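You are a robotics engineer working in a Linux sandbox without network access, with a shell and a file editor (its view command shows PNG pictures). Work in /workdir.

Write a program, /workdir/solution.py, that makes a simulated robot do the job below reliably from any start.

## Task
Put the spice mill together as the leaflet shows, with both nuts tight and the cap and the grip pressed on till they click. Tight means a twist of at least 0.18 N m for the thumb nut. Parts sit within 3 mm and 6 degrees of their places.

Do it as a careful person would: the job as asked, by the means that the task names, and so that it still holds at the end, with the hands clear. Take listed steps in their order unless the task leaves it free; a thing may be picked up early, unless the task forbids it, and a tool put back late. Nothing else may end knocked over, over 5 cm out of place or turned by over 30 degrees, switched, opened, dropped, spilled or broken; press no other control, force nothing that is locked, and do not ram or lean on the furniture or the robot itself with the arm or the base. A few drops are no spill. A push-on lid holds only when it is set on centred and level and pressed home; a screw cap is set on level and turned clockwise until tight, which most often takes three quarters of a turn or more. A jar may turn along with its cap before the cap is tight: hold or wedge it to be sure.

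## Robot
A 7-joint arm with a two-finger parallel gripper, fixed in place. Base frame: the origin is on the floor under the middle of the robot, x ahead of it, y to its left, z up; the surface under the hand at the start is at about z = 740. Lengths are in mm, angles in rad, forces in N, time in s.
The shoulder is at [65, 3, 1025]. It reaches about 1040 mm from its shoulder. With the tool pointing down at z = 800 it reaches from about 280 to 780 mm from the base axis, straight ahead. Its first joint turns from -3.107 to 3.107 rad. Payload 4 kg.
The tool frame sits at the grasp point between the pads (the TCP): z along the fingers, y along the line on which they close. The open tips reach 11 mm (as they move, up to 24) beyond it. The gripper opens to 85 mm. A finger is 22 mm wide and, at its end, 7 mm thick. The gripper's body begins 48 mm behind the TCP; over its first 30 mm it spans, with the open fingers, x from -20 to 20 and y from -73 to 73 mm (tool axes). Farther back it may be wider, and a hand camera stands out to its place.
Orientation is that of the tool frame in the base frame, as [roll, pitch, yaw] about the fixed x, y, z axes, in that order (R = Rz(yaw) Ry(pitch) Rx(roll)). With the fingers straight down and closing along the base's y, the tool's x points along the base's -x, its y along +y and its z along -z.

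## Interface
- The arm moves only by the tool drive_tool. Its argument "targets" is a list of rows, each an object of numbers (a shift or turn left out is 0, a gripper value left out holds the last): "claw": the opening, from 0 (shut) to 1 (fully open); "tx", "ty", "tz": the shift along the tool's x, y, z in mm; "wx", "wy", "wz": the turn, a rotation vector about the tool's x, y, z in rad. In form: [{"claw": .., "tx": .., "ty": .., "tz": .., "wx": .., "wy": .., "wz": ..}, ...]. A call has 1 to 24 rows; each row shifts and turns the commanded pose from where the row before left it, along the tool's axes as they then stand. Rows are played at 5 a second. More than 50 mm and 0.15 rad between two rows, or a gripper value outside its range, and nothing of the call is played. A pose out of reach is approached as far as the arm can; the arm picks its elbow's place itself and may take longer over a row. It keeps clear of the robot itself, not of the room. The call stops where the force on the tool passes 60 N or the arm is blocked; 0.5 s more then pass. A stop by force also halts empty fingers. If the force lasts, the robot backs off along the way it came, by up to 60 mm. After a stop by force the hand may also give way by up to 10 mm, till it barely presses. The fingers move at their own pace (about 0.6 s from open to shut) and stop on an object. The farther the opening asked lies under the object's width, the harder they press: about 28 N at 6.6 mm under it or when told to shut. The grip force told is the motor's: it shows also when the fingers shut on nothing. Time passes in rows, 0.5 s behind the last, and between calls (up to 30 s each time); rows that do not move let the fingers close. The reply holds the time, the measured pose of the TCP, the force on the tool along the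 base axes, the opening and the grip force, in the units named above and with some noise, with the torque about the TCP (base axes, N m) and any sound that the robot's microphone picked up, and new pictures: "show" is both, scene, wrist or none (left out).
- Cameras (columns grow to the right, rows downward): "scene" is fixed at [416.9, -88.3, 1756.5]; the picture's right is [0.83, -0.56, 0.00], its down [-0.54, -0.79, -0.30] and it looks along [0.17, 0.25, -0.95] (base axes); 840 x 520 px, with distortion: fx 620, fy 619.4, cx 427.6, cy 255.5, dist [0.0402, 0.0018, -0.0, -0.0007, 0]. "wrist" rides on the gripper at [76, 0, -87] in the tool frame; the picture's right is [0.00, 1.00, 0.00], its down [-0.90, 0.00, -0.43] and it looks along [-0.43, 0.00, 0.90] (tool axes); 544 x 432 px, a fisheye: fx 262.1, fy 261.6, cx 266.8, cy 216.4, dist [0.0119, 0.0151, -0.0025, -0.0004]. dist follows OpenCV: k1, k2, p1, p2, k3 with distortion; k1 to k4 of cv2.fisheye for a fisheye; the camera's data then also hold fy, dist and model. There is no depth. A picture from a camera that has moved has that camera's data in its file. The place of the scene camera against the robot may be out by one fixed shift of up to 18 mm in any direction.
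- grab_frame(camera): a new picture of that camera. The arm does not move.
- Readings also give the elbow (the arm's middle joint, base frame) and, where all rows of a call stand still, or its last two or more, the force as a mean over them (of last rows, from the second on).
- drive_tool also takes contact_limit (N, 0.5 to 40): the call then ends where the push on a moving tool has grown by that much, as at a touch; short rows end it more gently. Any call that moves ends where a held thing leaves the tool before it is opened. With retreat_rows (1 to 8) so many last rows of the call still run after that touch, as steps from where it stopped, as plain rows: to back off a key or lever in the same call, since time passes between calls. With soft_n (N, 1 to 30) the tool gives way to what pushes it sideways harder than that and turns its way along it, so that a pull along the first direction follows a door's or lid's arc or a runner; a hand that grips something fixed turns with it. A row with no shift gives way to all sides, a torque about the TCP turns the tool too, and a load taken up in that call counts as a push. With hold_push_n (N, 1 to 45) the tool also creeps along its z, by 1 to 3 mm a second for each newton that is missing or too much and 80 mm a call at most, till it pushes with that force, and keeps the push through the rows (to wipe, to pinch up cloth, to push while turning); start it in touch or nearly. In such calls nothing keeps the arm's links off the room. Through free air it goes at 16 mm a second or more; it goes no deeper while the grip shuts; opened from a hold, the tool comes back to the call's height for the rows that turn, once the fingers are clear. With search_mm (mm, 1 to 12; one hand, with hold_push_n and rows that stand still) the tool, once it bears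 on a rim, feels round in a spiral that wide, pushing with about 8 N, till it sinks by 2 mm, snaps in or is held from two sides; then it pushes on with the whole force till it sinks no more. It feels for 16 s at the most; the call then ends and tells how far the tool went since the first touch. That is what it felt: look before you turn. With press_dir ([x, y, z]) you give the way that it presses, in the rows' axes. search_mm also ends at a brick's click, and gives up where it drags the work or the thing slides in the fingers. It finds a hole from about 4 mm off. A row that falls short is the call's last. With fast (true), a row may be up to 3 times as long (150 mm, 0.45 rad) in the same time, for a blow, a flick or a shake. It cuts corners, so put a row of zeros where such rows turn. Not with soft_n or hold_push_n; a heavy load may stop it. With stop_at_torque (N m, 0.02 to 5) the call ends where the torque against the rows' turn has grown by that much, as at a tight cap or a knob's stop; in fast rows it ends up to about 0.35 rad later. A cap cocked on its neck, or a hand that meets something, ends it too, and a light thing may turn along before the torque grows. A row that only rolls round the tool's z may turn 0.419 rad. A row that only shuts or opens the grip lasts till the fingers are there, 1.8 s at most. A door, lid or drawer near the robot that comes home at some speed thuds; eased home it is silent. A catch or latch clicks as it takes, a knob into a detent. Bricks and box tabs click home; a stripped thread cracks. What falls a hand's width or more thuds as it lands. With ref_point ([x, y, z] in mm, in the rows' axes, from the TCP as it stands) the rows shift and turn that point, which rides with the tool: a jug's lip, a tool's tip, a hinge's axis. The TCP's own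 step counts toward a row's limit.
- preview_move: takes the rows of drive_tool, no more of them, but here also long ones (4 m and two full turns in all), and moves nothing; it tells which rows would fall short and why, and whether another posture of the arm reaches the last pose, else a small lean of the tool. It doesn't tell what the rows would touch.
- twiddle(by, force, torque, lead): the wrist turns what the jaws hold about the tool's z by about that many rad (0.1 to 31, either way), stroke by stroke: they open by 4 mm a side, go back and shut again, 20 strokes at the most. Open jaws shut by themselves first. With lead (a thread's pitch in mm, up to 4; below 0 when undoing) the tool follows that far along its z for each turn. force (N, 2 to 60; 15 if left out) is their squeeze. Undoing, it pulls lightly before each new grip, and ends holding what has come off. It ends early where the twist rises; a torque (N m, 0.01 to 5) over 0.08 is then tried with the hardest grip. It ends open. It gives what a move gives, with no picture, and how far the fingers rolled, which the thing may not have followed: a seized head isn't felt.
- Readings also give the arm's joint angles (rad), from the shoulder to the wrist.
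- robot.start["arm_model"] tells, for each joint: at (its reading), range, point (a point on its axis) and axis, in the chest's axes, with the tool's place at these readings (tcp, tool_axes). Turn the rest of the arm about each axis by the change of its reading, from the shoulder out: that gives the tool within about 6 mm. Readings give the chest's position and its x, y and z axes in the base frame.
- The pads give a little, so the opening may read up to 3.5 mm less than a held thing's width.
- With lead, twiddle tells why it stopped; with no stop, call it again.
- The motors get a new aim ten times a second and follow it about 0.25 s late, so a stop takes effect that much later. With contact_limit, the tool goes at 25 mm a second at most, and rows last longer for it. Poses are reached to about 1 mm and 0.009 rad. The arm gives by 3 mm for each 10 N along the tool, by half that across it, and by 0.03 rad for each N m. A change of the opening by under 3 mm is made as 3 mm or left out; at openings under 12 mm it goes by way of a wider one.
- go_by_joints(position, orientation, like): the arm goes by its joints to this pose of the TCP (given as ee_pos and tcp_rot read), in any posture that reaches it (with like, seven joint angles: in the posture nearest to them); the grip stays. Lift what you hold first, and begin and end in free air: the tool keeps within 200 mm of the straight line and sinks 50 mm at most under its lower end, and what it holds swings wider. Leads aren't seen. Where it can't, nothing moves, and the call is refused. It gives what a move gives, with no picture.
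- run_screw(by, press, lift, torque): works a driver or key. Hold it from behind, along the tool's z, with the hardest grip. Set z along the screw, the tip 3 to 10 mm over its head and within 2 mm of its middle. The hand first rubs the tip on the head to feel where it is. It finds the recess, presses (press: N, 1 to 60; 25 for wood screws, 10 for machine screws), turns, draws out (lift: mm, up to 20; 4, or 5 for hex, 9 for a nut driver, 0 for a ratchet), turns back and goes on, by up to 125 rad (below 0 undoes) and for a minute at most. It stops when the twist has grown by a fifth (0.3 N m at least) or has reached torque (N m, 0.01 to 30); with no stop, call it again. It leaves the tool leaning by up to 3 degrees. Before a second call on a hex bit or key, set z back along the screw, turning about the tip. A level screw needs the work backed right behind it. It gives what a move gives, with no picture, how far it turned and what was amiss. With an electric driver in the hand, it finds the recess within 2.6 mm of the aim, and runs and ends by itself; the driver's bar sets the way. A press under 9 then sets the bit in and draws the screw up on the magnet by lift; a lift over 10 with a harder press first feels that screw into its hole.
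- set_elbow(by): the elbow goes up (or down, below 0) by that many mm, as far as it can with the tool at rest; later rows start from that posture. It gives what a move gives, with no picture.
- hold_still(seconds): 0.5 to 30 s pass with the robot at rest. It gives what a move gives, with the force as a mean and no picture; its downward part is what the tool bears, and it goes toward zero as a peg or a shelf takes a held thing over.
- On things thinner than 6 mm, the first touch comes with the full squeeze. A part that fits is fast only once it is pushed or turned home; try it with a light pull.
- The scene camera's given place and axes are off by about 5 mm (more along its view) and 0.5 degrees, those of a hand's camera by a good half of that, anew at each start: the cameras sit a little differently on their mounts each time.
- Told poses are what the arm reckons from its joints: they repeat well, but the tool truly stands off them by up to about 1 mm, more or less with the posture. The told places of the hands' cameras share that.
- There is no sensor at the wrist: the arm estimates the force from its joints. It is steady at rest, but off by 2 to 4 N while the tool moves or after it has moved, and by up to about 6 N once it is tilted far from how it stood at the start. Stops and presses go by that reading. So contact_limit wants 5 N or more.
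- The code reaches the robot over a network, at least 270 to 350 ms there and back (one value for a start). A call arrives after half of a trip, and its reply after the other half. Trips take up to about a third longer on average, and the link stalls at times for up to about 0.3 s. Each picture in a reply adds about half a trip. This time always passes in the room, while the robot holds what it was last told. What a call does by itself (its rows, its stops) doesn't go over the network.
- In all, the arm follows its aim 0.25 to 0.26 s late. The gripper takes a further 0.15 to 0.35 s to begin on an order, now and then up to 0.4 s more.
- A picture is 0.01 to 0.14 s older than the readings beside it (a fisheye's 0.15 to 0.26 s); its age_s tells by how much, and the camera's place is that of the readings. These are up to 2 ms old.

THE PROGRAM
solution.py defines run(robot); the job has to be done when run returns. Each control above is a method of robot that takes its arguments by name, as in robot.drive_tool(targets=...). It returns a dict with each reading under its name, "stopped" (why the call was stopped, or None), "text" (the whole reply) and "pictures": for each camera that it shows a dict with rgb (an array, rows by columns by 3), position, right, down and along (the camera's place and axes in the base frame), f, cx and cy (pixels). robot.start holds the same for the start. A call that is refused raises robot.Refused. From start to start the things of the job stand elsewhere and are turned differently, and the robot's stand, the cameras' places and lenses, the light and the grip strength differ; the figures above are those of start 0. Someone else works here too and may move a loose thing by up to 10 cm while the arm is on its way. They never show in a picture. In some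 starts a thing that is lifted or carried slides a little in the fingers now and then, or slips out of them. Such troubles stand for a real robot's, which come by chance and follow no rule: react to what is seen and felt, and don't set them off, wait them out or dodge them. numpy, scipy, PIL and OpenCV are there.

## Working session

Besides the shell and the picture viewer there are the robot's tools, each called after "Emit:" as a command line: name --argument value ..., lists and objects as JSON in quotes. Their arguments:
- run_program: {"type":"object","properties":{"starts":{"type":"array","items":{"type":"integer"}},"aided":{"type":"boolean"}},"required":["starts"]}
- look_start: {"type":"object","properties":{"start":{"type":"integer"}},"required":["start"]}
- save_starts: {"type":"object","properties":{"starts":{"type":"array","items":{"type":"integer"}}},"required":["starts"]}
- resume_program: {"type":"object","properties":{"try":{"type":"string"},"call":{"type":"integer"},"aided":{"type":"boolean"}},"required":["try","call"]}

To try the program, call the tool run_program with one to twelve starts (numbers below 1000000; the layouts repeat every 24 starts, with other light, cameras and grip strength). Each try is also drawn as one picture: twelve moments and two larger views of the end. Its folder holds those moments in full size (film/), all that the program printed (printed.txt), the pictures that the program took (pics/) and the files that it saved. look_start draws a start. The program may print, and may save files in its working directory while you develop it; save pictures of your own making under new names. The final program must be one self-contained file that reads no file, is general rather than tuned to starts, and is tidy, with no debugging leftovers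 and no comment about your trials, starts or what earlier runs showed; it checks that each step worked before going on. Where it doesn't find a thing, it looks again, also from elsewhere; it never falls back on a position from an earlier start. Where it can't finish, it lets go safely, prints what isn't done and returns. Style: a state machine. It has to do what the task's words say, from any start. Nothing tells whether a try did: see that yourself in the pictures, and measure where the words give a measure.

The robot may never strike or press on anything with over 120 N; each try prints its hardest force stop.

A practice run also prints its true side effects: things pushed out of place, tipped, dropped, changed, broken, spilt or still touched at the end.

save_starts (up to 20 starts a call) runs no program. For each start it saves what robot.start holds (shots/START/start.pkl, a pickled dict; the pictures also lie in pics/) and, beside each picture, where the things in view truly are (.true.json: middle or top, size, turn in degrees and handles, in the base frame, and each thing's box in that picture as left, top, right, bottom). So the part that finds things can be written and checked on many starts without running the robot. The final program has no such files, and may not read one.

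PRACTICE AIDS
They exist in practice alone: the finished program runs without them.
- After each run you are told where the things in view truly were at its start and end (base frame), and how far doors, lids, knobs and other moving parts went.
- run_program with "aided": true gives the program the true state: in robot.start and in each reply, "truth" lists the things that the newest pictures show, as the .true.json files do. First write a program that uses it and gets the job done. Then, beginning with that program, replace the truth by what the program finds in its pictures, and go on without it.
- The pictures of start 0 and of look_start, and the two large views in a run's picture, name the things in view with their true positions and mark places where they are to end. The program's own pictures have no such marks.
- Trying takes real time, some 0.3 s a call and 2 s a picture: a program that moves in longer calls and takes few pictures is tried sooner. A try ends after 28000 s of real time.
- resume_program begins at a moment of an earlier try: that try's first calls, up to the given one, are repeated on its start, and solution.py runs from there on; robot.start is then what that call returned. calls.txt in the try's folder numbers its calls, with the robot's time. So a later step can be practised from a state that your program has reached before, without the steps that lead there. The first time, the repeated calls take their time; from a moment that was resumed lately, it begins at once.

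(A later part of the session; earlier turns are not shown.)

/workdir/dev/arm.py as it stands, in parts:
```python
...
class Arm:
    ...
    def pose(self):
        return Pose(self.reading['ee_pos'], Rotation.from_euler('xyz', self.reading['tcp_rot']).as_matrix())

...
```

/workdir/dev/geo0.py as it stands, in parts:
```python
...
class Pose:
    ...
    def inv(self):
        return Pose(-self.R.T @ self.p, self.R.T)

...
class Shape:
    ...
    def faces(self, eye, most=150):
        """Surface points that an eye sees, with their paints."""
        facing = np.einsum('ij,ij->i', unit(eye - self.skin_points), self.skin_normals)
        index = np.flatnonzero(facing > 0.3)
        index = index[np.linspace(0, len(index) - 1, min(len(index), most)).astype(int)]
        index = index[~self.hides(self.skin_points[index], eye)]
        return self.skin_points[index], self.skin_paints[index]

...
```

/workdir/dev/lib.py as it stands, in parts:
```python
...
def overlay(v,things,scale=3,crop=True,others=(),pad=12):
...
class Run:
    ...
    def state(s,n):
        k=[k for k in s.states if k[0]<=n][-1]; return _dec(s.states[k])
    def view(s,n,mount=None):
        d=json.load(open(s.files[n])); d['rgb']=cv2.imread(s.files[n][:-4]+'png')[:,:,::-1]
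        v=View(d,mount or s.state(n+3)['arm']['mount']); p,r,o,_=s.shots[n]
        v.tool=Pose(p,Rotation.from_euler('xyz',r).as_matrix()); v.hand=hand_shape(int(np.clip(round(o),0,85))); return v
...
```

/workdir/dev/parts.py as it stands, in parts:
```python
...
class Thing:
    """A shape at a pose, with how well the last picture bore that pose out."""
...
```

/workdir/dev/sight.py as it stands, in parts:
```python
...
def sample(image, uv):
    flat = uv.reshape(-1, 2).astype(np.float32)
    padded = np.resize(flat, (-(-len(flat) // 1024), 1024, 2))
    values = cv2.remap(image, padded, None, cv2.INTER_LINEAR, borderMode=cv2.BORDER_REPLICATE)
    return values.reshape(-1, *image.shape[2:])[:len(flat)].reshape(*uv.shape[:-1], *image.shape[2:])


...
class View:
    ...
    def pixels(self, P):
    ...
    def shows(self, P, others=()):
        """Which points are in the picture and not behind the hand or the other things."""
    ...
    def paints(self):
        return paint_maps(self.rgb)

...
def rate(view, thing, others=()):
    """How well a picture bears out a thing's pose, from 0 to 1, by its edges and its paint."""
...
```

```bash
cd /workdir/dev; cat bench.py
```

```text
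# ---------------------------------------------------------------- the table

TABLE = 740.0


class Bench:
    """What is known to stand on the table: the trays, the loose parts, and the mill from its body up."""

    def __init__(self):
        self.trays, self.loose, self.mill = {}, [], []

    def things(self, but=None):
        return [t for t in self.loose + self.mill if t is not but]

    def points(self, but=None):
        rims = [t.pose(t.shape.edge_points) for t in self.trays.values()]
        return np.vstack(rims + [t.points for t in self.things(but)])

    @property
    def frame(self):
        """Midway between the trays, with x pointing away from the robot."""
        a, b = (t.pose.p for t in self.trays.values())
        ahead = np.cross(a - b, UP)
        return upright([*(a + b)[:2] / 2, TABLE], heading(ahead * (ahead @ a)))

    def floor_at(self, P):
        P = np.asarray(P, float)[..., :2]
        on_tray = [np.all(abs((P - t.pose.p[:2]) @ t.pose.R[:2, :2]) < t.shape.hi[:2], axis=-1)
                   for t in self.trays.values()]
        return TABLE + TRAY_FLOOR * np.any(on_tray, axis=0)

    def covers(self, P):
        """Whether points lie over the part of the table that is worked on, in front of the leaflet."""
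        if len(self.trays) < 2:
            return (P[..., 0] > 0) & (np.linalg.norm(P[..., :2], axis=-1) > 350)
        x, y, _ = np.moveaxis(self.frame.inv()(P), -1, 0)
        return (x > -420) & (x < 150) & (abs(y) < 620)

    def grid(self, centre, radius, size):
        steps = spread(-radius, radius, size)
        P = np.array([[centre[0] + x, centre[1] + y, 0] for x in steps for y in steps if math.hypot(x, y) < radius])
        P[:, 2] = self.floor_at(P)
        return P[self.covers(P)]

    def room(self, bulk, pose, points):
        """How far a bulk at a pose stays from the points, the table and the leaflet, up to 20 mm."""
        corners = pose(bulk.corners)
        x, _, z = self.frame.inv()(corners).T
        return min(bulk.gap(pose.inv()(points)), (corners[:, 2] - self.floor_at(corners)).min(),
                   (160 + 0.6 * z - x).min())

    def search(self, view, kind, ways, centre, radius):
        """The best fit in a picture of a kind of thing that rests near a centre and is not known yet, or None."""
        shape, others = SHAPES[kind], self.things()
        size = 80 if np.ptp([shape.lo, shape.hi], axis=0)[:2].max() > 90 else 40
        paint = 'brown' if kind == 'body' else collections.Counter(shape.skin_paints).most_common(1)[0][0]
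        probes = np.array([[x, y, shape.middle[2]] for x in spread(-0.6, 0.6, 0.05) * size
                           for y in spread(-0.6, 0.6, 0.05) * size])
        cells = self.grid(centre, radius, size)
        seeds = []
        for cell in cells[view.shows(cells)]:
            area = (1.2 * size) ** 2 * sample(view.paints[paint], view.pixels(cell + probes)).mean()
            if area > min(0.1 * shape.radius ** 2, 0.3 * size ** 2):
                seeds += [t for R in ways for t in headings(view, resting(kind, R, cell, cell[2]))]
        rough = (t for _, t in sorted((slide(view, t, 0.6 * size) for t in seeds), key=lambda s: -s[0]))
        rough = (t for t in rough if self.covers(t.middle) and share_shown(view, t, others) > 0.4)
        seeds = [resting(kind, t.pose.R, t.middle, self.floor_at(t.middle)) for t in itertools.islice(rough, 40)]
        fits = [t for t in spot(view, seeds, 8, others, keep=4)
                if not any(other.holds(t.points, 1.5).mean() > 0.04 for other in others)]
        for thing in fits:
            thing.match *= ramp(share_shown(view, thing, others), 0.3, 0.7)
        return max(fits, key=lambda t: t.match, default=None)


# ---------------------------------------------------------------- grasps

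# Where the pads meet a part: the point midway between them, the width there, half the height that they may
# touch, the direction in which they close (None: any across its axis) and how far out of level that may be.
Hold = collections.namedtuple('Hold', 'point width band across banks', defaults=(None, (0.0,)))
X, Y = np.eye(3)[:2]
BANKS = (0.0, -0.1, 0.1, -0.2, 0.2, -0.3, 0.3)
LEANS = (0.0, *(s * a for a in (0.08, 0.15, 0.22, 0.3, 0.4, 0.55, 0.7, 0.85, 1.0) for s in (-1, 1)))
HOLDS = {
    'body': [Hold((0, 0, 54), 58, 14, Y)],
    'drawer': [Hold((0, -41.5, 19.8), 17.5, 10, X)],
    'deck': [Hold((0, 0, 6), 58.2, 6, Y), *(Hold((0, y, 6), 11.3, 6, Y, BANKS) for y in (-23.4, 23.4))],
    'ring': [Hold((0, 0, 15), 54, 5)],
    'spindle': [Hold((0, 0, 66), 9.8, 12)],
    'hopper': [Hold((0, 0, 35), 57.9, 9)],
    'nut': [Hold((0, 0, 9.5), 25.3, 5)],
    'cover': [Hold((0, 0, 4), 58, 4)],
    'collar': [Hold((0, 0, 4.85), 23.8, 4.85)],
    'arm': [Hold((0, 0, 4.85), 21.8, 4.85, Y), Hold((36, 0, 4.45), 11.5, 4.45, Y, BANKS)],
    'cap': [Hold((0, 0, 6.5), 17.9, 6.5)],
    'grip': [Hold((0, 0, 23.6), 28, 9)],
}
TIP_ROOM = 1.4

# A grasp: the tool's pose, the part's pose in the tool once the fingers have closed, and the hold.
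Grasp = collections.namedtuple('Grasp', 'tool held hold')
Plan = collections.namedtuple('Plan', 'grasp opening goal')


def backed_off(tool, by):
    return tool.shifted(-by * tool.R[:, 2])


def alike(kind, pose):
    """The poses in which a part looks the same as in this one."""
    repeats = REPEATS.get(kind, 24)
    return [pose @ upright((0, 0, 0), 2 * math.pi * k / repeats) for k in range(repeats)]


def grasps(part, hold, floor):
    """The ways to close the fingers on a part's hold with their tips above the floor and the part's own foot."""
    point, axis, tip = part.pose(hold.point), part.pose.R[:, 2], tip_reach(hold.width)
    if hold.across is not None:
        closings = [side * part.pose.R @ hold.across for side in (-1, 1)]
    elif abs(axis[2]) > 0.8:
        closings = [part.pose.R @ level(a) for a in np.arange(24) * math.pi / 12]
    else:
        closings = [side * unit(np.cross(UP, axis)) for side in (-1, 1)]
    corners = np.array([[x, y, tip] for x in (-11, 11) for y in (-hold.width / 2 - 3, hold.width / 2 + 3)])
    band = point + np.outer(spread(-hold.band, hold.band, 0.5), axis)
    for y, lean, bank in itertools.product([y for y in closings if abs(y[2]) < 0.4], LEANS, hold.banks):
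        z = turn(y * lean) @ unit(y * y[2] - UP)
        square = Pose(point + z * (hold.band - TIP_ROOM - tip), np.array([np.cross(y, z), y, z]).T)
        if z @ axis < -0.3:
            sunk = TIP_ROOM - hold.band - ((square(corners) - point) @ axis).min() - 3 * (axis[2] < 0.8)
            square = square.shifted(axis * max(sunk, 0))
        tool = square.turned(square.R[:, 0] * bank, point)
        rise = UP * max(floor + TIP_ROOM - tool(corners)[:, 2].min(), 0)
        square, tool = square.shifted(rise), tool.shifted(rise)
        x, _, depth = square.inv()(band).T
        if np.count_nonzero((abs(x) < 10) & (depth < tip - 0.7)) >= 6:
            yield Grasp(tool, square.inv() @ part.pose, hold), abs(lean) + 1.5 * abs(bank)


def plan_move(arm, bench, part, goals, steepest, holds):
    """The handiest grasp by which a part can be set at one of the goals, with the tool leaning `steepest` at most."""
    others = bench.points(but=part)
    everything = np.vstack([others, part.points])
    present_roll = arm.lean_and_roll(arm.aim)[1]

    def fits(tool):
        return all(arm.reaches(pose) for pose in (tool, backed_off(tool, 55), tool.shifted(UP * 20)))

    def crowding(room):
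        return 0.03 * max(12 - room, 0) if room > 0.8 else math.inf

    def room_for(tool, opening, points):
        hand = hand_shape(round(opening))
        return min(hand.gap(tool.inv()(points)), bench.room(hand, tool, points[:0]) * 8)

    def best_goal(grasp, opening):
        options = []
        for goal in goals:
            tool = goal @ grasp.held.inv()
            lean, roll = arm.lean_and_roll(tool)
            if np.linalg.norm(lean) <= steepest and abs(tool.R[2, 1]) < 0.06 and fits(tool):
                room = min(room_for(tool, o, others) for o in (grasp.hold.width, opening))
                options.append((crowding(room) + 0.12 * abs(roll) + 0.3 * np.linalg.norm(lean), goal))
        return min(options, key=lambda o: o[0], default=(math.inf, None))

    queue = []
    for hold in holds:
        for grasp, awkwardness in grasps(part, hold, bench.floor_at(part.pose(hold.point))):
            roll = arm.lean_and_roll(grasp.tool)[1]
            queue.append((awkwardness + 0.1 * abs(roll) + 0.02 * abs(roll - present_roll), len(queue), grasp, None))
    heapq.heapify(queue)
    while queue:
        cost, index, grasp, opening = heapq.heappop(queue)
        if opening:
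            price, goal = best_goal(grasp, opening)
            if price < math.inf:
                return Plan(grasp, opening, goal)
        elif fits(grasp.tool):
            closed = room_for(grasp.tool, grasp.hold.width, others)
            price, opening = min((crowding(min(closed, room_for(grasp.tool, o, everything))) + extra, o)
                                 for o, extra in ((grasp.hold.width + 18, 0), (grasp.hold.width + 9, 0.05)))
            if price < math.inf:
                heapq.heappush(queue, (cost + price, index, grasp, opening))
    return None
```

```bash
cd /workdir/dev; cat job.py; cat devtail.py mk.py lib.py ed.py
```

```text
# ---------------------------------------------------------------- the job

# A step of the leaflet: the part, its seat on the body, the length of its straight way in, the part that
# guides it, and the point of that part which it meets first.
Step = collections.namedtuple('Step', 'name kind seat way_in guide mouth')
SPINDLE_FOOT = 57.6
STEPS = [
    Step('body', 'body', None, 0, None, None),
    Step('spice catcher', 'drawer', (0, -3.85, 12.3), 51, 'body', (0, -29, 30)),
    Step('deck', 'deck', (0, 0, 69), 34, 'body', (0, 0, 103)),
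    Step('grinding ring', 'ring', (0, 0, 71), 10, 'deck', (0, 0, 12)),
    Step('spindle', 'spindle', (0, 0, SPINDLE_FOOT), 34, 'body', (0, 0, 67)),
    Step('hopper', 'hopper', (0, 0, 91), 87, 'spindle', (0, 0, 112)),
    Step('first thumb nut', 'nut', (-STUD, 0, 94.7), 9, 'body', (-STUD, 0, 103)),
    Step('second thumb nut', 'nut', (STUD, 0, 94.7), 9, 'body', (STUD, 0, 103)),
    Step('hopper cover', 'cover', (0, 0, 135), 43, 'spindle', (0, 0, 112)),
    Step('red collar', 'collar', (0, 0, 145), 33, 'spindle', (0, 0, 112)),
    Step('crank arm', 'arm', (0, 0, 154.7), 23, 'spindle', (0, 0, 112)),
    Step('spindle cap', 'cap', (0, 0, 164.4), 14, 'spindle', (0, 0, 112)),
    Step('crank grip', 'grip', (CRANK, 0, 164.4), 13, 'arm', (CRANK, 0, 19)),
]
SEARCH_ORDER = ['body', 'deck', 'hopper', 'drawer', 'ring', 'cover', 'arm', 'spindle', 'grip', 'nut', 'collar', 'cap']
STEEPEST = {'body': 0.0, 'nut': 0.0, 'cap': 0.31, 'grip': 0.31, 'spindle': 0.9}
SURE = 0.38
MOST_SETBACKS = 8


class State(enum.Enum):
    ORIENT = enum.auto()
    SURVEY = enum.auto()
    CALIBRATE = enum.auto()
    LOCATE = enum.auto()
    PICK = enum.auto()
    SET_DOWN = enum.auto()
    AIM = enum.auto()
    INSERT = enum.auto()
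    FASTEN = enum.auto()
    CHECK = enum.auto()
    RECOVER = enum.auto()
    FINISH = enum.auto()
    DONE = enum.auto()


class Job:
    """The state machine. Each state is the method of the same name, which returns the next state."""

    def __init__(self, robot):
        self.robot, self.arm, self.bench = robot, Arm(robot), Bench()
        self.state, self.setbacks = State.ORIENT, collections.Counter()
        self.calibrated = False
        self.last_seen = None
        self.part, self.plan, self.held, self.staging = None, None, None, False
        self.seat = None

    def run(self):
        while self.state is not State.DONE:
            trace(self)
            try:
                self.state = getattr(self, self.state.name.lower())()
            except (Setback, self.robot.Refused) as setback:
                print(f'{self.step.name}: {setback}')
                trace('SETBACK', setback)
                self.setbacks[self.step] += 1
                self.state = State.RECOVER

    # ------------------------------------------------------------ what is known

    @property
    def step(self):
        return STEPS[min(len(self.bench.mill), len(STEPS) - 1)]

    @property
    def body(self):
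        return self.bench.mill[0].pose

    @property
    def way(self):
        """The direction in which the step's part goes in."""
        return self.body.R[:, 1] if self.step.kind == 'drawer' else -UP

    def missing(self):
        wanted = collections.Counter(step.kind for step in STEPS)
        wanted.subtract(t.kind for t in self.bench.things())
        return [kind for kind in SEARCH_ORDER for _ in range(wanted[kind])]

    def load(self, tool=None):
        return Thing(self.step.kind, (tool or self.arm.pose) @ self.held)

    def holding(self):
        return self.held is not None and self.arm.reading['opening'] > self.plan.grasp.hold.width - 7

    # ------------------------------------------------------------ moving about

    def travel(self, goal, **options):
        """Go to a pose over whatever stands in between; a load is kept as low as it can be."""
        arm, bench = self.arm, self.bench
        points = bench.points()
        bulks = [(hand_shape(85 if self.held is None else arm.opening), Pose())]
        if self.held is not None:
            shape = SHAPES[self.step.kind]
            bulks.append((Boxes(shape.lo, shape.hi), self.held))

        def raised(pose, z):
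            return arm.drawn_in(pose.shifted(UP * (z - pose.p[2])))

        def clear_height(pose, lowest):
            return next((z for z in lowest + np.arange(0, 300, 12)
                         if all(bench.room(bulk, raised(pose, z) @ place, points) > 11 for bulk, place in bulks)),
                        lowest + 300)

        line = [arm.aim] + arm.path([arm.aim, raised(goal, arm.aim.p[2])], 22)
        ends = arm.aim.p[2], goal.p[2]
        z = np.array([clear_height(pose, max(ends) if self.held is None else min(ends)) for pose in line])
        z[0], z[-1] = max(z[0], ends[0]), max(z[-1], ends[1])
        z = np.max([z, np.r_[z[1:], z[-1]], np.r_[z[0], z[:-1]]], axis=0)
        z = np.minimum(np.maximum.accumulate(z), np.maximum.accumulate(z[::-1])[::-1])
        if self.held is None:
            line, z = [line[0], line[-1]], [z.max()] * 2
        corners = [arm.aim] + [raised(pose, height) for pose, height in zip(line, z)] + [goal]
        arm.run([arm.drawn_in(pose) for pose in arm.path(corners, 45 if self.held is None else 25)], **options)

    def look_from(self, pose, opening=None):
        self.travel(pose, opening=opening, still=2, show='wrist')
        return self.arm.view()

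    def overview(self, spot_):
        """A picture from well above a spot of the table."""
        arm = self.arm
        out = level(arm.azimuth(spot_))
        target = np.array([*spot_[:2], TABLE]) - 70 * out
        points = self.bench.points()
        poses = [arm.viewpoint(target, distance, np.cross(out, UP) * lean, 0.0)
                 for distance in (285, 320, 360) for lean in (0.44, 0.2, 0.0, 0.6)]
        clear = [p for p in poses if arm.reaches(p) and self.bench.room(hand_shape(85), p, points) > 19]
        return self.look_from((clear or [arm.drawn_in(poses[-2])])[0], 85)

    def release(self, back=45):
        arm = self.arm
        arm.grip(self.plan.opening)
        self.held = None
        arm.go(backed_off(arm.aim, back), step=15, still=2, show='wrist')

    # ------------------------------------------------------------ states

    def orient(self):
        """Find the trays in the scene camera's picture and take an elbow-up posture between them."""
        arm, bench = self.arm, self.bench
        picture = self.robot.start['pictures']['scene']
        for aside in (0.0, -0.9, 0.9, 0.0):
            view, blank = View(picture), Bench()
            for kind in ('teal tray', 'blue tray'):
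                tray_ = blank.search(view, kind, rests(kind), arm.shoulder, 880)
                if tray_ and tray_.match > max(0.15, bench.trays[kind].match if kind in bench.trays else 0):
                    bench.trays[kind] = tray_
            found = len(bench.trays) == 2
            azimuth = arm.azimuth(bench.frame.p) if found else aside
            home = arm.posed(arm.shoulder + 400 * level(azimuth) - 20 * UP, np.zeros(3), 0.0)
            arm.call('go_by_joints', position=home.p.tolist(), like=[azimuth, 0.3, 0.0, 1.7, 0.0, 1.1, 0.0],
                     orientation=Rotation.from_matrix(home.R).as_euler('xyz').tolist())
            trace('trays', [(t.pose.p, t.match) for t in bench.trays.values()])
            if found:
                return State.SURVEY
            picture = self.robot.grab_frame(camera='scene')['pictures']['scene']
        raise Setback('the trays are not in sight')

    def survey(self):
        """Look over the table until every part that is still loose has been seen."""
        bench = self.bench
        teal, blue = bench.trays['teal tray'], bench.trays['blue tray']
        further = list(bench.frame([[x, y, 0] for x in (-250, -20) for y in (-480, -240, 0, 240, 480)]))
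        if self.calibrated:
            further.sort(key=lambda p: np.linalg.norm(p - self.last_seen))
            rounds = [[p] for p in [self.last_seen] + further]
        else:
            further.sort(key=lambda p: np.linalg.norm(p - blue.pose.p))
            rounds = [[teal.pose.p, bench.frame.p, blue.pose.p]] + [[p] for p in further[1:]]
        self.views = []
        for number, spots in enumerate(rounds):
            views = [self.overview(p) for p in spots]
            self.views += views
            if len(views) > 1:
                for tray_, view in ((teal, views[0]), (blue, views[2])):
                    bench.trays[tray_.kind] = bench.search(view, tray_.kind, rests(tray_.kind), tray_.middle, 80) or tray_
            for kind in self.missing():
                ways = rests(kind) if self.calibrated else rests(kind)[:2 if kind == 'grip' else 1]
                fits = [bench.search(view, kind, ways, view.place.p, 280) for view in views]
                best = max(filter(None, fits), key=lambda t: t.match, default=None)
                trace('search', kind, best and (best.middle, best.match, best.pose.tilt))
                if best and best.match > SURE:
                    bench.loose.append(best)
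            wanted = [kind for kind in self.missing() if kind == self.step.kind or number < 3]
            if not wanted:
                return State.LOCATE if self.calibrated else State.CALIBRATE
        raise Setback('it is nowhere in sight')

    def calibrate(self):
        """Look at the body from all sides, to tell its front from its back and to place the camera on its mount."""
        arm, bench = self.arm, self.bench
        body = next(t for t in bench.loose if t.kind == 'body')
        others, points = bench.things(but=body), bench.points()
        target = body.pose((0, 0, 55))
        out = level(arm.azimuth(target))
        side = np.cross(UP, out)
        views = []
        for roll, toward in ((-2.2, -0.3 * out), (-1.2, 0.3 * side), (0.0, 0.45 * out), (1.2, -0.3 * side),
                             (2.2, 0.15 * out)):
            poses = [arm.viewpoint(target, distance, np.cross(toward + extra * out, UP), roll)
                     for distance in (195, 220, 250) for extra in (0, 0.15, 0.3, 0.5)]
            clear = [p for p in poses if arm.reaches(p) and bench.room(hand_shape(85), p, points) > 19]
            if clear:
                views.append(self.look_from(clear[0]))
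        fits = [fit_mount(views, body.at(upright([*body.pose.p[:2], TABLE], body.pose.yaw + a)), others)
                for a in (0, math.pi)]
        trace('mount', len(views), [(m.p, turn_of(m.R) * 1000, t.pose.p, math.degrees(t.pose.yaw), t.match) for m, t in fits])
        arm.mount, found = max(fits, key=lambda f: f[1].match)
        if found.match < SURE:
            bench.loose.remove(body)
            raise Setback('it is not where it was seen')
        for view in self.views:
            view.place = view.told @ arm.mount

        def refit(thing, floor):
            thing = resting(thing.kind, thing.pose.R, thing.middle, floor)
            view = min(self.views, key=lambda v: np.linalg.norm(v.place.p - thing.middle))
            better = spot(view, [thing], 8, keep=1)[0]
            return better if better.match > 0.25 else thing

        bench.trays = {kind: refit(t, TABLE) for kind, t in bench.trays.items()}
        bench.loose = [found] + [refit(t, bench.floor_at(t.middle)) for t in others]
        trace('bench', [(t.kind, t.middle, round(t.match, 2)) for t in [*bench.trays.values(), *bench.loose]])
        self.calibrated = True
        return State.LOCATE

    def workplaces(self, body):
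        """Free places for the body within easy reach, its front towards the robot; the best first."""
        arm, bench = self.arm, self.bench
        footprint = Boxes([(-95, -55, 0), (-60, -135, 0)], [(95, 55, 200), (60, -55, 200)])
        rims = Bench.points(bench)[:0]
        rims = np.vstack([t.pose(t.shape.edge_points) for t in bench.trays.values()])
        parts = np.vstack([t.points for t in bench.things(but=body)])
        places = []
        for x, y, askew in itertools.product(range(-280, -60, 15), range(-120, 121, 15), (0, -0.3, 0.3)):
            p = bench.frame((x, y, 0))
            radius = np.linalg.norm((p - arm.shoulder)[:2])
            places.append((abs(radius - 500) + 0.3 * abs(y) + 150 * abs(askew),
                           upright(p, arm.azimuth(p) - math.pi / 2 + askew)))
        free = (pose for _, pose in sorted(places, key=lambda place: place[0])
                if footprint.gap(pose.inv()(rims)) > 15 and footprint.gap(pose.inv()(parts), 40) > 35)
        return list(itertools.islice(free, 1))

    def staging_spots(self, part):
        """A few free spots near a part where it can be put down and taken up again."""
        bench = self.bench
        points = bench.points(but=part)[:, :2]
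        spots = []
        for p in sorted(bench.grid(part.middle, 450, 25), key=lambda p: np.linalg.norm(p - part.middle)):
            x, y, _ = bench.frame.inv()(p)
            if (420 < np.linalg.norm((p - self.arm.shoulder)[:2]) < 620 and x > -310 and abs(y) < 400
                    and all(np.linalg.norm(p - q) > 90 for q in spots)
                    and np.linalg.norm(points - p[:2], axis=1).min() > part.shape.radius + 35):
                spots.append(p)
        return spots[:4]

    def choose_plan(self, part):
        """Plan to take a part straight to its seat, else to stand it up nearer, else to lay it down more handily."""
        arm, bench, kind = self.arm, self.bench, part.kind
        if kind == 'body':
            return plan_move(arm, bench, part, self.workplaces(part), 0.6, HOLDS[kind]), True
        seats = alike(kind, self.body @ upright(self.step.seat))
        plan = plan_move(arm, bench, part, seats, STEEPEST.get(kind, 0.6) + 0.02, HOLDS[kind][:1 if kind == 'arm' else None])
        if plan:
            return plan, False
        spots = self.staging_spots(part)
        standing, lying = [], []
        for p in spots:
            standing.append([resting(kind, turn(UP * a), p, p[2]).pose for a in np.arange(24) * math.pi / 12 + part.pose.yaw])
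            R = part.pose.R if part.pose.tilt < 2.4 else turn([0, math.pi / 2, 0])
            turns = [turn(UP * (arm.azimuth(p) + a - heading(R[:, 2]))) @ R for a in (-2.0, 2.0)]
            lying.append([pose for R in turns for pose in alike(kind, resting(kind, R, p, p[2]).pose)])
        for goals in standing * (kind != 'spindle') + lying * (part.pose.tilt > 0.6):
            plan = plan_move(arm, bench, part, goals, 0.75, HOLDS[kind])
            if plan:
                return plan, True
        return None, False

    def locate(self):
        """Plan a grasp of the next part and look at the part from just above that grasp."""
        bench = self.bench
        part = next((t for t in bench.loose if t.kind == self.step.kind), None)
        if part is None:
            return State.SURVEY
        self.last_seen = part.middle
        for _ in range(3):
            self.plan, self.staging = self.choose_plan(part)
            if self.plan is None:
< truncated lines 298-322 >
...   raise Setback('there is no way to take it')
        grasp, opening, _ = self.plan
        trace('grasp', grasp.tool.p, arm.lean_and_roll(grasp.tool), opening, self.staging, arm.lean_and_roll(self.plan.goal @ grasp.held.inv()))
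        self.travel(backed_off(grasp.tool, 45), opening=opening, still=1)
        short = arm.feel(grasp.tool, 9)
        if short > 2:
            raise Setback('something is in the way of the fingers')
        error = grasp.tool.R.T @ (grasp.tool.p - arm.pose.p) * (1, 0, 1)
        bench.loose.remove(part)
        arm.grip(0)
        trace('closed', short, error, arm.reading['opening'], arm.reading['grip_force'], arm.reading['ft_force'])
        if not -5 < arm.reading['opening'] - grasp.hold.width < 2.5:
            raise Setback('the fingers did not close on it')
        self.held = grasp.held.shifted(error)
        arm.go(arm.drawn_in(arm.aim.shifted(UP * (38 if part.kind == 'spindle' else 28))), step=10)
        return State.SET_DOWN if self.staging else State.AIM

    def see_load(self, view):
        """Measure how the part sits in the fingers."""
        expected = self.load(view.tool)
        pinch = expected.pose(self.plan.grasp.hold.point)
        slack = (2.0, 0.5, 0.7, 0.01, 0.03, 0.01)
        found = fit([view], expected, slack, axes=view.tool.R, pivot=pinch)
        if found.match < 0.5:
            seeds = [expected.at(expected.pose.turned(view.tool.R[:, 1] * a, pinch).shifted(view.tool.R @ (x, 0, z)))
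                     for a in np.arange(-4, 5) * 0.15 for x in (-6, -3, 0, 3, 6) for z in (-3, 0, 3, 6, 9)]
            seeds = sorted(seeds, key=lambda t: -slide(view, t, 0)[0])[:6]
            slack = (3.0, 0.5, 3.0, 0.01, 0.1, 0.01)
            fits = [fit([view], t, slack, axes=view.tool.R, pivot=pinch) for t in seeds]
            found = max([found] + [t for t in fits if t.match > found.match + 0.08], key=lambda t: t.match)
        trace('load', view.tool.R.T @ (found.middle - expected.middle), view.tool.R.T @ turn_of(found.pose.R @ expected.pose.R.T), found.match)
        if found.match < 0.2:
            raise Setback('it cannot be made out in the fingers')
        self.held = view.tool.inv() @ found.pose

    def see_mill(self, view):
        """Measure where the body stands, and move the parts on it along."""
        bench = self.bench
        body, others = bench.mill[0], bench.mill[1:] + ([] if self.held is None else [self.load(view.tool)])
        found = fit([view], body, (3, 3, 0.2, 0.001, 0.001, 0.03), others)
        trace('mill', found.pose.p, found.pose.p - body.pose.p, math.degrees(found.pose.yaw - body.pose.yaw), found.match)
        if found.match < 0.25:
            raise Setback('the body is not where it stood')
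        shift = found.pose @ body.pose.inv()
        bench.mill = [t.at(shift @ t.pose) for t in bench.mill]

    def set_down(self):
        """Put the part on the table: the body where the work is done, any other part to take it up anew."""
        arm, bench, kind = self.arm, self.bench, self.step.kind
        goal = self.plan.goal
        self.see_load(self.look_from(goal.shifted(UP * 25) @ self.held.inv()))
        tool = goal @ self.held.inv()
        arm.go(tool.shifted(UP * 10), step=10, still=1)
        short = arm.feel(tool.shifted(-UP * 6), 6 if kind != 'body' else 12, 1.2)
        trace('down', short, arm.reading['ft_force'])
        placed = self.load()
        placed = resting(kind, goal.R, placed.middle, bench.floor_at(placed.middle))
        self.release()
        if kind != 'body':
            bench.loose.insert(0, placed)
            return State.LOCATE
        found = spot(arm.view(), [placed], 10, bench.things())[0]
        trace('body', found.pose.p, found.pose.p - placed.pose.p, found.match)
        if found.match < SURE:
            raise Setback('it is not where it was put')
        bench.mill.append(found)
        return State.LOCATE

    def aim(self):
        """Bring the part beside its seat and measure both in one picture."""
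        arm, bench, step = self.arm, self.bench, self.step
        seat = self.body.inv() @ self.plan.goal
        front = -self.body.R[:, 1]
        aside = UP * 12 if step.kind == 'drawer' else front * 50
        view = self.look_from(self.plan.goal.shifted(aside - self.way * (step.way_in + 12)) @ self.held.inv())
        self.see_load(view)
        self.see_mill(view)
        self.seat = self.body @ seat
        if step.guide != 'body':
            index = next(k for k, t in enumerate(bench.mill) if t.kind == step.guide)
            guide = bench.mill[index]
            slack = (0.4, 0.4, 0.3, 0.015, 0.015, 0.2) if step.guide == 'spindle' else (1, 1, 0.3, 0.005, 0.005, 0.05)
            found = fit([view], guide, slack, bench.things(but=guide) + [self.load(view.tool)], pivot=guide.pose.p)
            offset = (found.pose(step.mouth) - self.seat.p) * (1, 1, 0)
            trace('guide', self.body.inv()(found.pose(step.mouth)), math.degrees(found.pose.yaw - self.body.yaw), found.match)
            if found.match > 0.25:
                bench.mill[index] = found
                self.seat = self.seat.shifted(offset)
        return State.INSERT

    def insert(self):
        arm, step, way = self.arm, self.step, self.way
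        lift = UP * 1.2 if step.kind == 'drawer' else 0
        tool = self.seat.shifted(lift) @ self.held.inv()
        if arm.feel(tool.shifted(-way * (step.way_in + 12)), 8, 10) > 3:
            raise Setback('something is in its way')
        arm.settle(tool.shifted(-way * (step.way_in + 3)))
        trace('entry', arm.pose.p - arm.aim.p, arm.reading['ft_force'])
        for attempt in range(4):
            short = arm.feel(tool.shifted(way * 5), 7, 2.0) - 5
            trace('in', short, self.body.inv()(self.load().pose.p), arm.reading['ft_force'], arm.reading['stopped'])
            if short < 2 or step.kind in ('nut', 'cap', 'grip'):
                return State.FASTEN
            text = arm.call('drive_tool', targets=[STILL] * 3, hold_push_n=8, search_mm=3, press_dir=(arm.aim.R.T @ way).tolist())
            trace('search', text, self.body.inv()(self.load().pose.p))
            tool = arm.aim.shifted(way * ((tool.p - arm.aim.p) @ way))
        raise Setback('it does not go in')

    def fasten(self):
        arm, step = self.arm, self.step
        if step.kind == 'nut':
            for _ in range(4):
                text = arm.call('twiddle', by=31, force=15, torque=0.3, lead=1.0)
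                trace('twiddle', text, self.body.inv()(self.load().pose.p))
                if arm.reading['stopped']:
                    break
        if step.kind in ('cap', 'grip'):
            arm.feel(arm.aim.shifted(-UP * 25), 35, 1.5)
            trace('press', arm.reading['text'], self.body.inv()(self.load().pose.p))
        self.part = self.load()
        self.release()
        return State.CHECK

    def check(self):
        bench, step = self.bench, self.step
        view = self.arm.view()
        self.see_mill(view)
        found = fit([view], Thing(step.kind, self.seat), (1.5, 1.5, 2, 0.04, 0.04, 0.05), bench.mill)
        trace('check', self.body.inv()(found.pose.p), math.degrees(found.pose.tilt), math.degrees(found.pose.yaw - self.body.yaw), found.match)
        bench.mill.append(found)
        return State.LOCATE if len(bench.mill) < len(STEPS) else State.FINISH

    def recover(self):
        self.arm.follow([], still=2, show='both')
        return State.DONE

    def finish(self):
        self.overview(self.body.p)
        return State.DONE


def run(robot):
    Job(robot).run()


import pickle, base64, time as _time, copyreg
np.set_printoptions(precision=2, suppress=True, linewidth=200)
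_LOG = []; _N = [0]; _JOB = [None]
def _fmt(a):
    if isinstance(a, (float, np.floating)): return '%.2f' % a
    if isinstance(a, (list, tuple)): return '(' + ', '.join(_fmt(x) for x in a) + ')'
    if isinstance(a, str): return ' | '.join(l for l in a.split('\n') if not l.startswith(('chest', 'elbow', 'joints allow', 'tcp_rot', 'time_s')))
    return str(a)
def _enc(o):
    if isinstance(o, Thing): return ('T', o.kind, o.pose.p, o.pose.R, o.match)
    if isinstance(o, Pose): return ('P', o.p, o.R)
    if isinstance(o, State): return ('S', o.name)
    if isinstance(o, Step): return ('St', STEPS.index(o))
    if isinstance(o, (Plan, Grasp, Hold)): return ('N', type(o).__name__, [_enc(x) for x in o])
    if isinstance(o, list): return ('L', [_enc(x) for x in o if not isinstance(x, View)])
    if isinstance(o, collections.Counter): return ('C', [(_enc(k), v) for k, v in o.items()])
    if isinstance(o, dict): return ('D', {k: _enc(v) for k, v in o.items()})
    return ('V', o)
def _dec(e):
    t = e[0]
    if t == 'T': return Thing(e[1], Pose(e[2], e[3]), e[4])
    if t == 'P': return Pose(e[1], e[2])
    if t == 'S': return State[e[1]]
    if t == 'St': return STEPS[e[1]]
    if t == 'N': return globals()[e[1]](*[_dec(x) for x in e[2]])
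    if t == 'L': return [_dec(x) for x in e[1]]
    if t == 'C': return collections.Counter({_dec(k): v for k, v in e[1]})
    if t == 'D': return {k: _dec(v) for k, v in e[1].items()}
    return e[1]
_STATES = {}
def trace(*a):
    if isinstance(a[0], Job):
        j = _JOB[0] = a[0]
        _STATES[_N[0], j.state.name] = _enc(dict(job={k: v for k, v in vars(j).items() if k not in ('robot', 'arm', 'bench')}, bench=vars(j.bench),
                                   arm={k: v for k, v in vars(j.arm).items() if k not in ('robot', 'reading')}))
        a = ('== %s %s t=%.0f cpu=%.0f' % (j.state.name, j.step.name, j.arm.reading['time_s'], _time.process_time()),)
    with open('trace.txt', 'a') as f: f.write('[%d] ' % _N[0] + ' '.join(_fmt(x) for x in a) + '\n')
class _Spy:
    def __init__(s, r): s.r = r; s.start = r.start; s.Refused = r.Refused; s.shots = {}; s.truth = {}
    def __getattr__(s, name):
        def f(**k):
            if AIDED and name == 'drive_tool' and 0: k.setdefault('show', 'wrist')
            _N[0] += 1
            r = getattr(s.r, name)(**k)
            if 'wrist' in r.get('pictures', {}): s.shots[_N[0]] = (r['ee_pos'], r['tcp_rot'], r['opening'], r['pictures']['wrist']['position'])
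            if 'truth' in r and r.get('pictures'): s.truth[_N[0]] = r['truth']
            if r.get('stopped') and 'as much as was asked' not in r['stopped']: trace('stopped:', name, r['stopped'])
            if 'sound' in r['text'] or 'click' in r['text'] or 'thud' in r['text']: trace('sound:', [l for l in r['text'].split('\n') if 'sound' in l or 'click' in l or 'thud' in l])
            return r
        return f
AIDED = False
def run(robot):
    spy = _Spy(robot)
    try:
        if RESUME:
            n, e = pickle.loads(base64.b64decode(RESUME)); st = _dec(e); _N[0] = n
            spy.start = dict(robot.start); spy.start['arm_model'] = {'point': [[60, 0, 0], [60, 0, 0]]}
            job = Job(spy); vars(job).update(st['job']); vars(job.bench).update(st['bench']); vars(job.arm).update(st['arm'])
        else:
            job = Job(spy)
        job.run()
    finally:
        pickle.dump((_STATES, spy.shots, spy.truth), open('states.pkl', 'wb'))
import sys,pickle,base64,glob,re
src=''.join(open(f).read() for f in ('geo0.py','parts.py','sight.py','arm.py','bench.py','job.py'))
if sys.argv[1:2]==['final']:
    src=''.join(l for l in src.splitlines(True) if not l.lstrip().startswith('trace('))
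else:
    res=''
    if len(sys.argv)>2:
        S=pickle.load(open(glob.glob('../runs/%s*/states.pkl'%sys.argv[1])[0],'rb'))[0]
        keys=[k for k in S if k[0]==int(sys.argv[2]) and (len(sys.argv)<4 or k[1]==sys.argv[3])]; print(keys)
        res=base64.b64encode(pickle.dumps((keys[0][0],S[keys[0]]))).decode()
    src+='\nRESUME=%r\n'%res+open('devtail.py').read()
open('../solution.py','w').write(src)
import pickle, json, glob, time, os
_d=os.path.dirname(os.path.abspath(__file__))
for _f in ('geo0.py','parts.py','sight.py','arm.py','bench.py','job.py'):
    if os.path.exists(_d+'/'+_f): exec(compile(open(_d+'/'+_f).read(),_f,'exec'))
np.set_printoptions(precision=2,suppress=True,linewidth=170)
NAMES={'spice mill body':'body','spice catcher':'drawer','mill deck':'deck','grinding ring':'ring','grinding spindle':'spindle','brass hopper':'hopper','hopper cover':'cover','red collar':'collar','crank arm':'arm','thumb nut':'nut','spindle cap':'cap','crank grip':'grip','blue mill tray':'blue tray','teal mill tray':'teal tray'}
def loadpics(run,cam='wrist'):
    out={}
    for f in sorted(glob.glob(_d+'/../runs/%s*/pics/*_%s.png'%(run,cam))):
        d=json.load(open(f[:-3]+'json')); d['rgb']=cv2.imread(f)[:,:,::-1]; out[int(f.split('/')[-1].split('_')[0])]=d
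    return out
from mont import montage
CAM=Pose(LENS,square_up(np.array([[0,1,0],[-0.902,0,-0.4315],[-0.4315,0,0.902]]).T))
def wview(pic,mount=None,opening=85):
    v=View(pic,mount); v.tool=v.told@CAM.inv(); v.hand=hand_shape(opening); return v
def truth(i):
    return [t for t in json.load(open(_d+'/../shots/%d/pics/000_scene.true.json'%(i%24)))['things'] if t['name'] in NAMES]
def overlay(v,things,scale=3,crop=True,others=(),pad=12):
    im=cv2.resize(v.rgb[:,:,::-1].clip(0,255).astype(np.uint8),None,fx=scale,fy=scale,interpolation=cv2.INTER_CUBIC); U=[]
    for t in things:
        P,T,_=seen_edges(v,t,[o for o in list(things)+list(others) if o is not t]); uv=v.pixels(t.pose(P)); U.append(uv)
        for u in uv: cv2.circle(im,tuple(np.round((u+0.5)*scale-0.5).astype(int)),1,(0,255,0),-1)
    U=np.vstack(U)
    if crop and len(U):
        lo=(np.maximum(U.min(0)-pad,0)*scale).astype(int); hi=((U.max(0)+pad)*scale).astype(int); im=im[lo[1]:hi[1],lo[0]:hi[0]]
    return im[::-1,::-1].copy()
exec(open(_d+'/devtail.py').read().split('_STATES = {}')[0].replace('np.set_printoptions','(lambda **k:0)'))
class Run:
    def __init__(s,name):
        s.dir=glob.glob(_d+'/../runs/%s'%name)[0]; s.states,s.shots,s.truth=pickle.load(open(s.dir+'/states.pkl','rb'))
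        s.files={}
        for f in sorted(glob.glob(s.dir+'/pics/*_wrist.json')):
            if f.endswith('true.json'): continue
            d=json.load(open(f))
            for n,sh in s.shots.items():
                if np.allclose(sh[3],d['position'],atol=0.06) and n not in s.files: s.files[n]=f; break
    def state(s,n):
        k=[k for k in s.states if k[0]<=n][-1]; return _dec(s.states[k])
    def view(s,n,mount=None):
        d=json.load(open(s.files[n])); d['rgb']=cv2.imread(s.files[n][:-4]+'png')[:,:,::-1]
        v=View(d,mount or s.state(n+3)['arm']['mount']); p,r,o,_=s.shots[n]
        v.tool=Pose(p,Rotation.from_euler('xyz',r).as_matrix()); v.hand=hand_shape(int(np.clip(round(o),0,85))); return v
    def true(s,n):
        return [t for t in s.truth[n] if t['name'] in NAMES]
def sub(f,a,b,n=1):
    s=open(f).read(); assert s.count(a)>=1,(f,a[:60]); assert n==0 or s.count(a)==n,(f,a[:60],s.count(a)); open(f,'w').write(s.replace(a,b))
def between(f,a,b,new):
    s=open(f).read(); i=s.index(a); j=s.index(b,i); open(f,'w').write(s[:i]+new+s[j:])
```

```bash
cd /workdir/dev; sed -n 292,326p job.py; cat ../runs/008_start3/trace.txt; ls ../runs/008_start3 ../runs/008_start3/pics; cat t5.py
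```

```text
        if part is None:
            return State.SURVEY
        self.last_seen = part.middle
        for _ in range(3):
            self.plan, self.staging = self.choose_plan(part)
            if self.plan is None:
                bench.loose.remove(part)
                raise Setback('there is no way to take it')
            view = self.look_from(backed_off(self.plan.grasp.tool, 55), 85)
            bench.loose.remove(part)
            seeds = [part] + headings(view, part, 0.3)
            found = spot(view, seeds, 12, bench.things())[0]
            if part.pose.tilt > 0.6:
                found = fit([view], found, (20, 20, 0.8, 0.1, 0.1, 0.5), bench.things())
            trace('close', found.middle, found.middle - part.middle, math.degrees(found.pose.yaw), math.degrees(found.pose.tilt), found.match)
            if found.match < SURE:
                print(f'{self.step.name}: it is not where it was, looking for it')
                self.setbacks[self.step] += 0.5
                return State.SURVEY
            bench.loose.insert(0, found)
            if np.linalg.norm(found.middle - part.middle) < 6:
                self.part = found
                return State.PICK
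            part = found
        raise Setback('it does not stay in one place')

    def pick(self):
        arm, bench, part = self.arm, self.bench, self.part
        self.plan, self.staging = self.choose_plan(part)
        if self.plan is None:
            raise Setback('there is no way to take it')
        grasp, opening, _ = self.plan
        trace('grasp', grasp.tool.p, arm.lean_and_roll(grasp.tool), opening, self.staging, arm.lean_and_roll(self.plan.goal @ grasp.held.inv()))
        self.travel(backed_off(grasp.tool, 45), opening=opening, still=1)
        short = arm.feel(grasp.tool, 9)
[0] == ORIENT body t=0 cpu=0
[1] trays (([670.91 312.16 740.02], 0.61), ([ 664.24 -209.17  740.02], 0.54))
[1] == SURVEY body t=8 cpu=1
[4] search body ([595.89  13.71 791.72], 0.78, 0.00)
[4] search deck ([760.2  304.47 755.75], 0.91, 0.00)
[4] search hopper ([ 751.01 -218.29  766.81], 0.74, 0.00)
[4] search drawer ([665.01 343.52 761.64], 0.72, 0.00)
[4] search ring ([580.91 240.59 754.64], 0.87, 0.00)
[4] search cover ([ 659.75 -157.33  749.6 ], 0.76, 0.00)
[4] search arm ([ 567.17 -175.12  755.62], 0.74, 0.00)
[4] search spindle ([667.5  235.28 804.58], 0.67, 0.00)
[4] search grip ([ 494.27 -216.64  753.33], 0.60, 1.36)
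[4] search nut ([578.99 319.12 751.85], 0.82, 0.00)
[4] search nut ([575.47 380.61 751.83], 0.82, 0.00)
[4] search collar ([ 658.62 -237.57  749.43], 0.89, 0.00)
[4] search cap ([ 659.79 -297.71  753.1 ], 0.78, 0.00)
[4] == CALIBRATE body t=18 cpu=18
[9] mount 5 (([0.19 0.38 0.87], [-3.36  1.27 -0.86], [594.66  13.11 740.  ], -13.60, 0.66), ([0.24 0.16 0.96], [-4.62  1.08 -1.33], [594.61  13.07 740.  ], 166.41, 0.62))
[9] bench ((teal tray, [667.39 300.98 745.99], 0.53), (blue tray, [ 658.61 -217.05  746.07], 0.54), (body, [594.66  13.11 791.4 ], 0.66), (deck, [758.76 303.46 755.49], 0.93), (hopper, [ 749.02 -218.16  766.65], 0.76), (drawer, [661.69 341.21 761.63], 0.77), (ring, [577.94 238.93 754.64], 0.82), (cover, [ 659.86 -156.99  749.62], 0.63), (arm, [ 567.   -174.68  755.62], 0.65), (spindle, [664.92 229.74 804.61], 0.54), (grip, [ 493.14 -216.63  753.33], 0.60), (nut, [576.07 317.28 751.83], 0.82), (nut, [574.74 379.22 751.83], 0.80), (collar, [ 659.19 -237.27  749.43], 0.83), (cap, [ 658.27 -297.34  753.1 ], 0.78))
[9] == LOCATE body t=55 cpu=21
[10] close [595.    12.99 791.74] [ 0.34 -0.12  0.34] -13.55 0.02 0.74
[10] == PICK body t=62 cpu=21
[10] grasp [595.    12.99 801.08] ([-0.  0.  0.], -0.26) 76 True ([-0. -0.  0.], -1.57)
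[13] closed 0.52 [-1.28 -0.    0.52] 57.90 21.50 (0.90, 3.90, 2.70)
[14] == SET_DOWN body t=71 cpu=21
[15] load [ 0.36 -0.26  0.8 ] [-0.01  0.    0.  ] 0.73
[17] down 6.56 (-0.90, -0.20, -13.30)
[19] body [564.38  42.72 740.23] [0.09 0.05 0.23] 0.77
[19] == LOCATE spice catcher t=86 cpu=22
[20] close [661.49 340.87 761.62] [-0.2  -0.34 -0.01] -88.63 0.01 0.67
[20] == PICK spice catcher t=90 cpu=22
[20] grasp [627.95 340.06 780.93] ([ 0.   -0.08  0.  ], -0.52) 35.50 False ([ 0.01 -0.08  0.  ], -0.00)
[23] closed -2.76 [-1.61 -0.   -2.76] 17.90 21.60 (0.40, 0.10, 2.40)
[24] == AIM spice catcher t=99 cpu=22
[26] load [-0.04  0.19  0.41] [ 0.   -0.01 -0.01] 0.07
[26] SETBACK it cannot be made out in the fingers
[26] == RECOVER spice catcher t=106 cpu=22
../runs/008_start3:
calls.txt
film
film.png
pics
printed.txt
solution.py
states.pkl
trace.txt

../runs/008_start3/pics:
000_scene.json
000_scene.png
000_wrist.json
000_wrist.png
003_wrist.json
003_wrist.png
004_wrist.json
004_wrist.png
006_wrist.json
006_wrist.png
007_wrist.json
007_wrist.png
009_wrist.json
009_wrist.png
010_wrist.json
010_wrist.png
012_wrist.json
012_wrist.png
013_wrist.json
013_wrist.png
015_wrist.json
015_wrist.png
022_wrist.json
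022_wrist.png
028_wrist.json
028_wrist.png
029_wrist.json
029_wrist.png
038_wrist.json
038_wrist.png
039_scene.json
039_scene.png
039_wrist.json
039_wrist.png
from lib import *
r=Run('007_start3'); st=r.state(4); b=[t for t in st['bench']['loose'] if t.kind=='body'][0]; o=[t for t in st['bench']['loose'] if t is not b]
V=[r.view(n,Pose()) for n in (5,6,7,8,9)]
for a in (0,math.pi):
    m,t=fit_mount(V,b.at(upright([*b.pose.p[:2],740],b.pose.yaw+a)),o); print(m.p,turn_of(m.R)*1000,t.pose.p,t.match,[round(rate(v,t,o),2) for v in V])
montage([overlay(v,[t],1,False) for v in V],3,'m1.png')
```

View /workdir/start0/pics/000_scene.png

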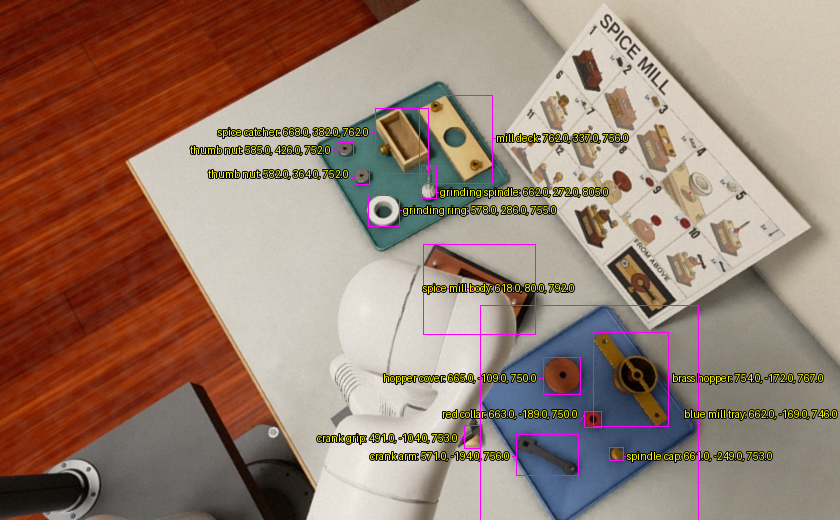

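```bash
cd /workdir/dev; cat > t6.py <<'E'
from lib import *
r=Run('008_start3'); st=r.state(26); v=r.view(26)
t=Thing('drawer',v.tool@st['job']['held']); b=st['bench']['mill'][0]
print(rate(v,t),rate(v,b,[t]))
F,p=t.shape.faces(t.pose.inv()(v.place.p)); s=v.shows(t.pose(F)); uv=v.pixels(t.pose(F[s])); p=p[s]
for k in set(p): print(k,(p==k).sum(),sample(v.paints[k],uv[p==k]).mean()); print(sample(v.rgb,uv[p==k])[::6].round())
cv2.imwrite('m1.png',overlay(v,[t,b],2,False))
E
python t6.py
```

```text
0.06113401750948678 0.35657237321673885
wood 139 0.20062123
[[167. 143. 114.]
 [ 81.  55.  22.]
 [214. 193. 153.]
 [ 78.  51.  22.]
 [ 30.  12.   2.]
 [ 75.  44.  12.]
 [ 68.  37.   9.]
 [ 19.   7.   2.]
 [ 29.  13.   4.]
 [ 39.  18.   2.]
 [ 75.  41.  10.]
 [ 93.  66.  33.]
 [ 80.  52.  20.]
 [ 25.  10.   3.]
 [ 30.  14.   4.]
 [ 24.  10.   2.]
 [ 23.   9.   2.]
 [ 10.   4.   1.]
 [ 28.  10.   4.]
 [ 79.  62.  42.]
 [ 16.   6.   2.]
 [ 45.  24.   7.]
 [154. 131. 105.]
 [ 17.   8.   4.]]
brass 4 0.52013797
[[7. 3. 0.]]
```

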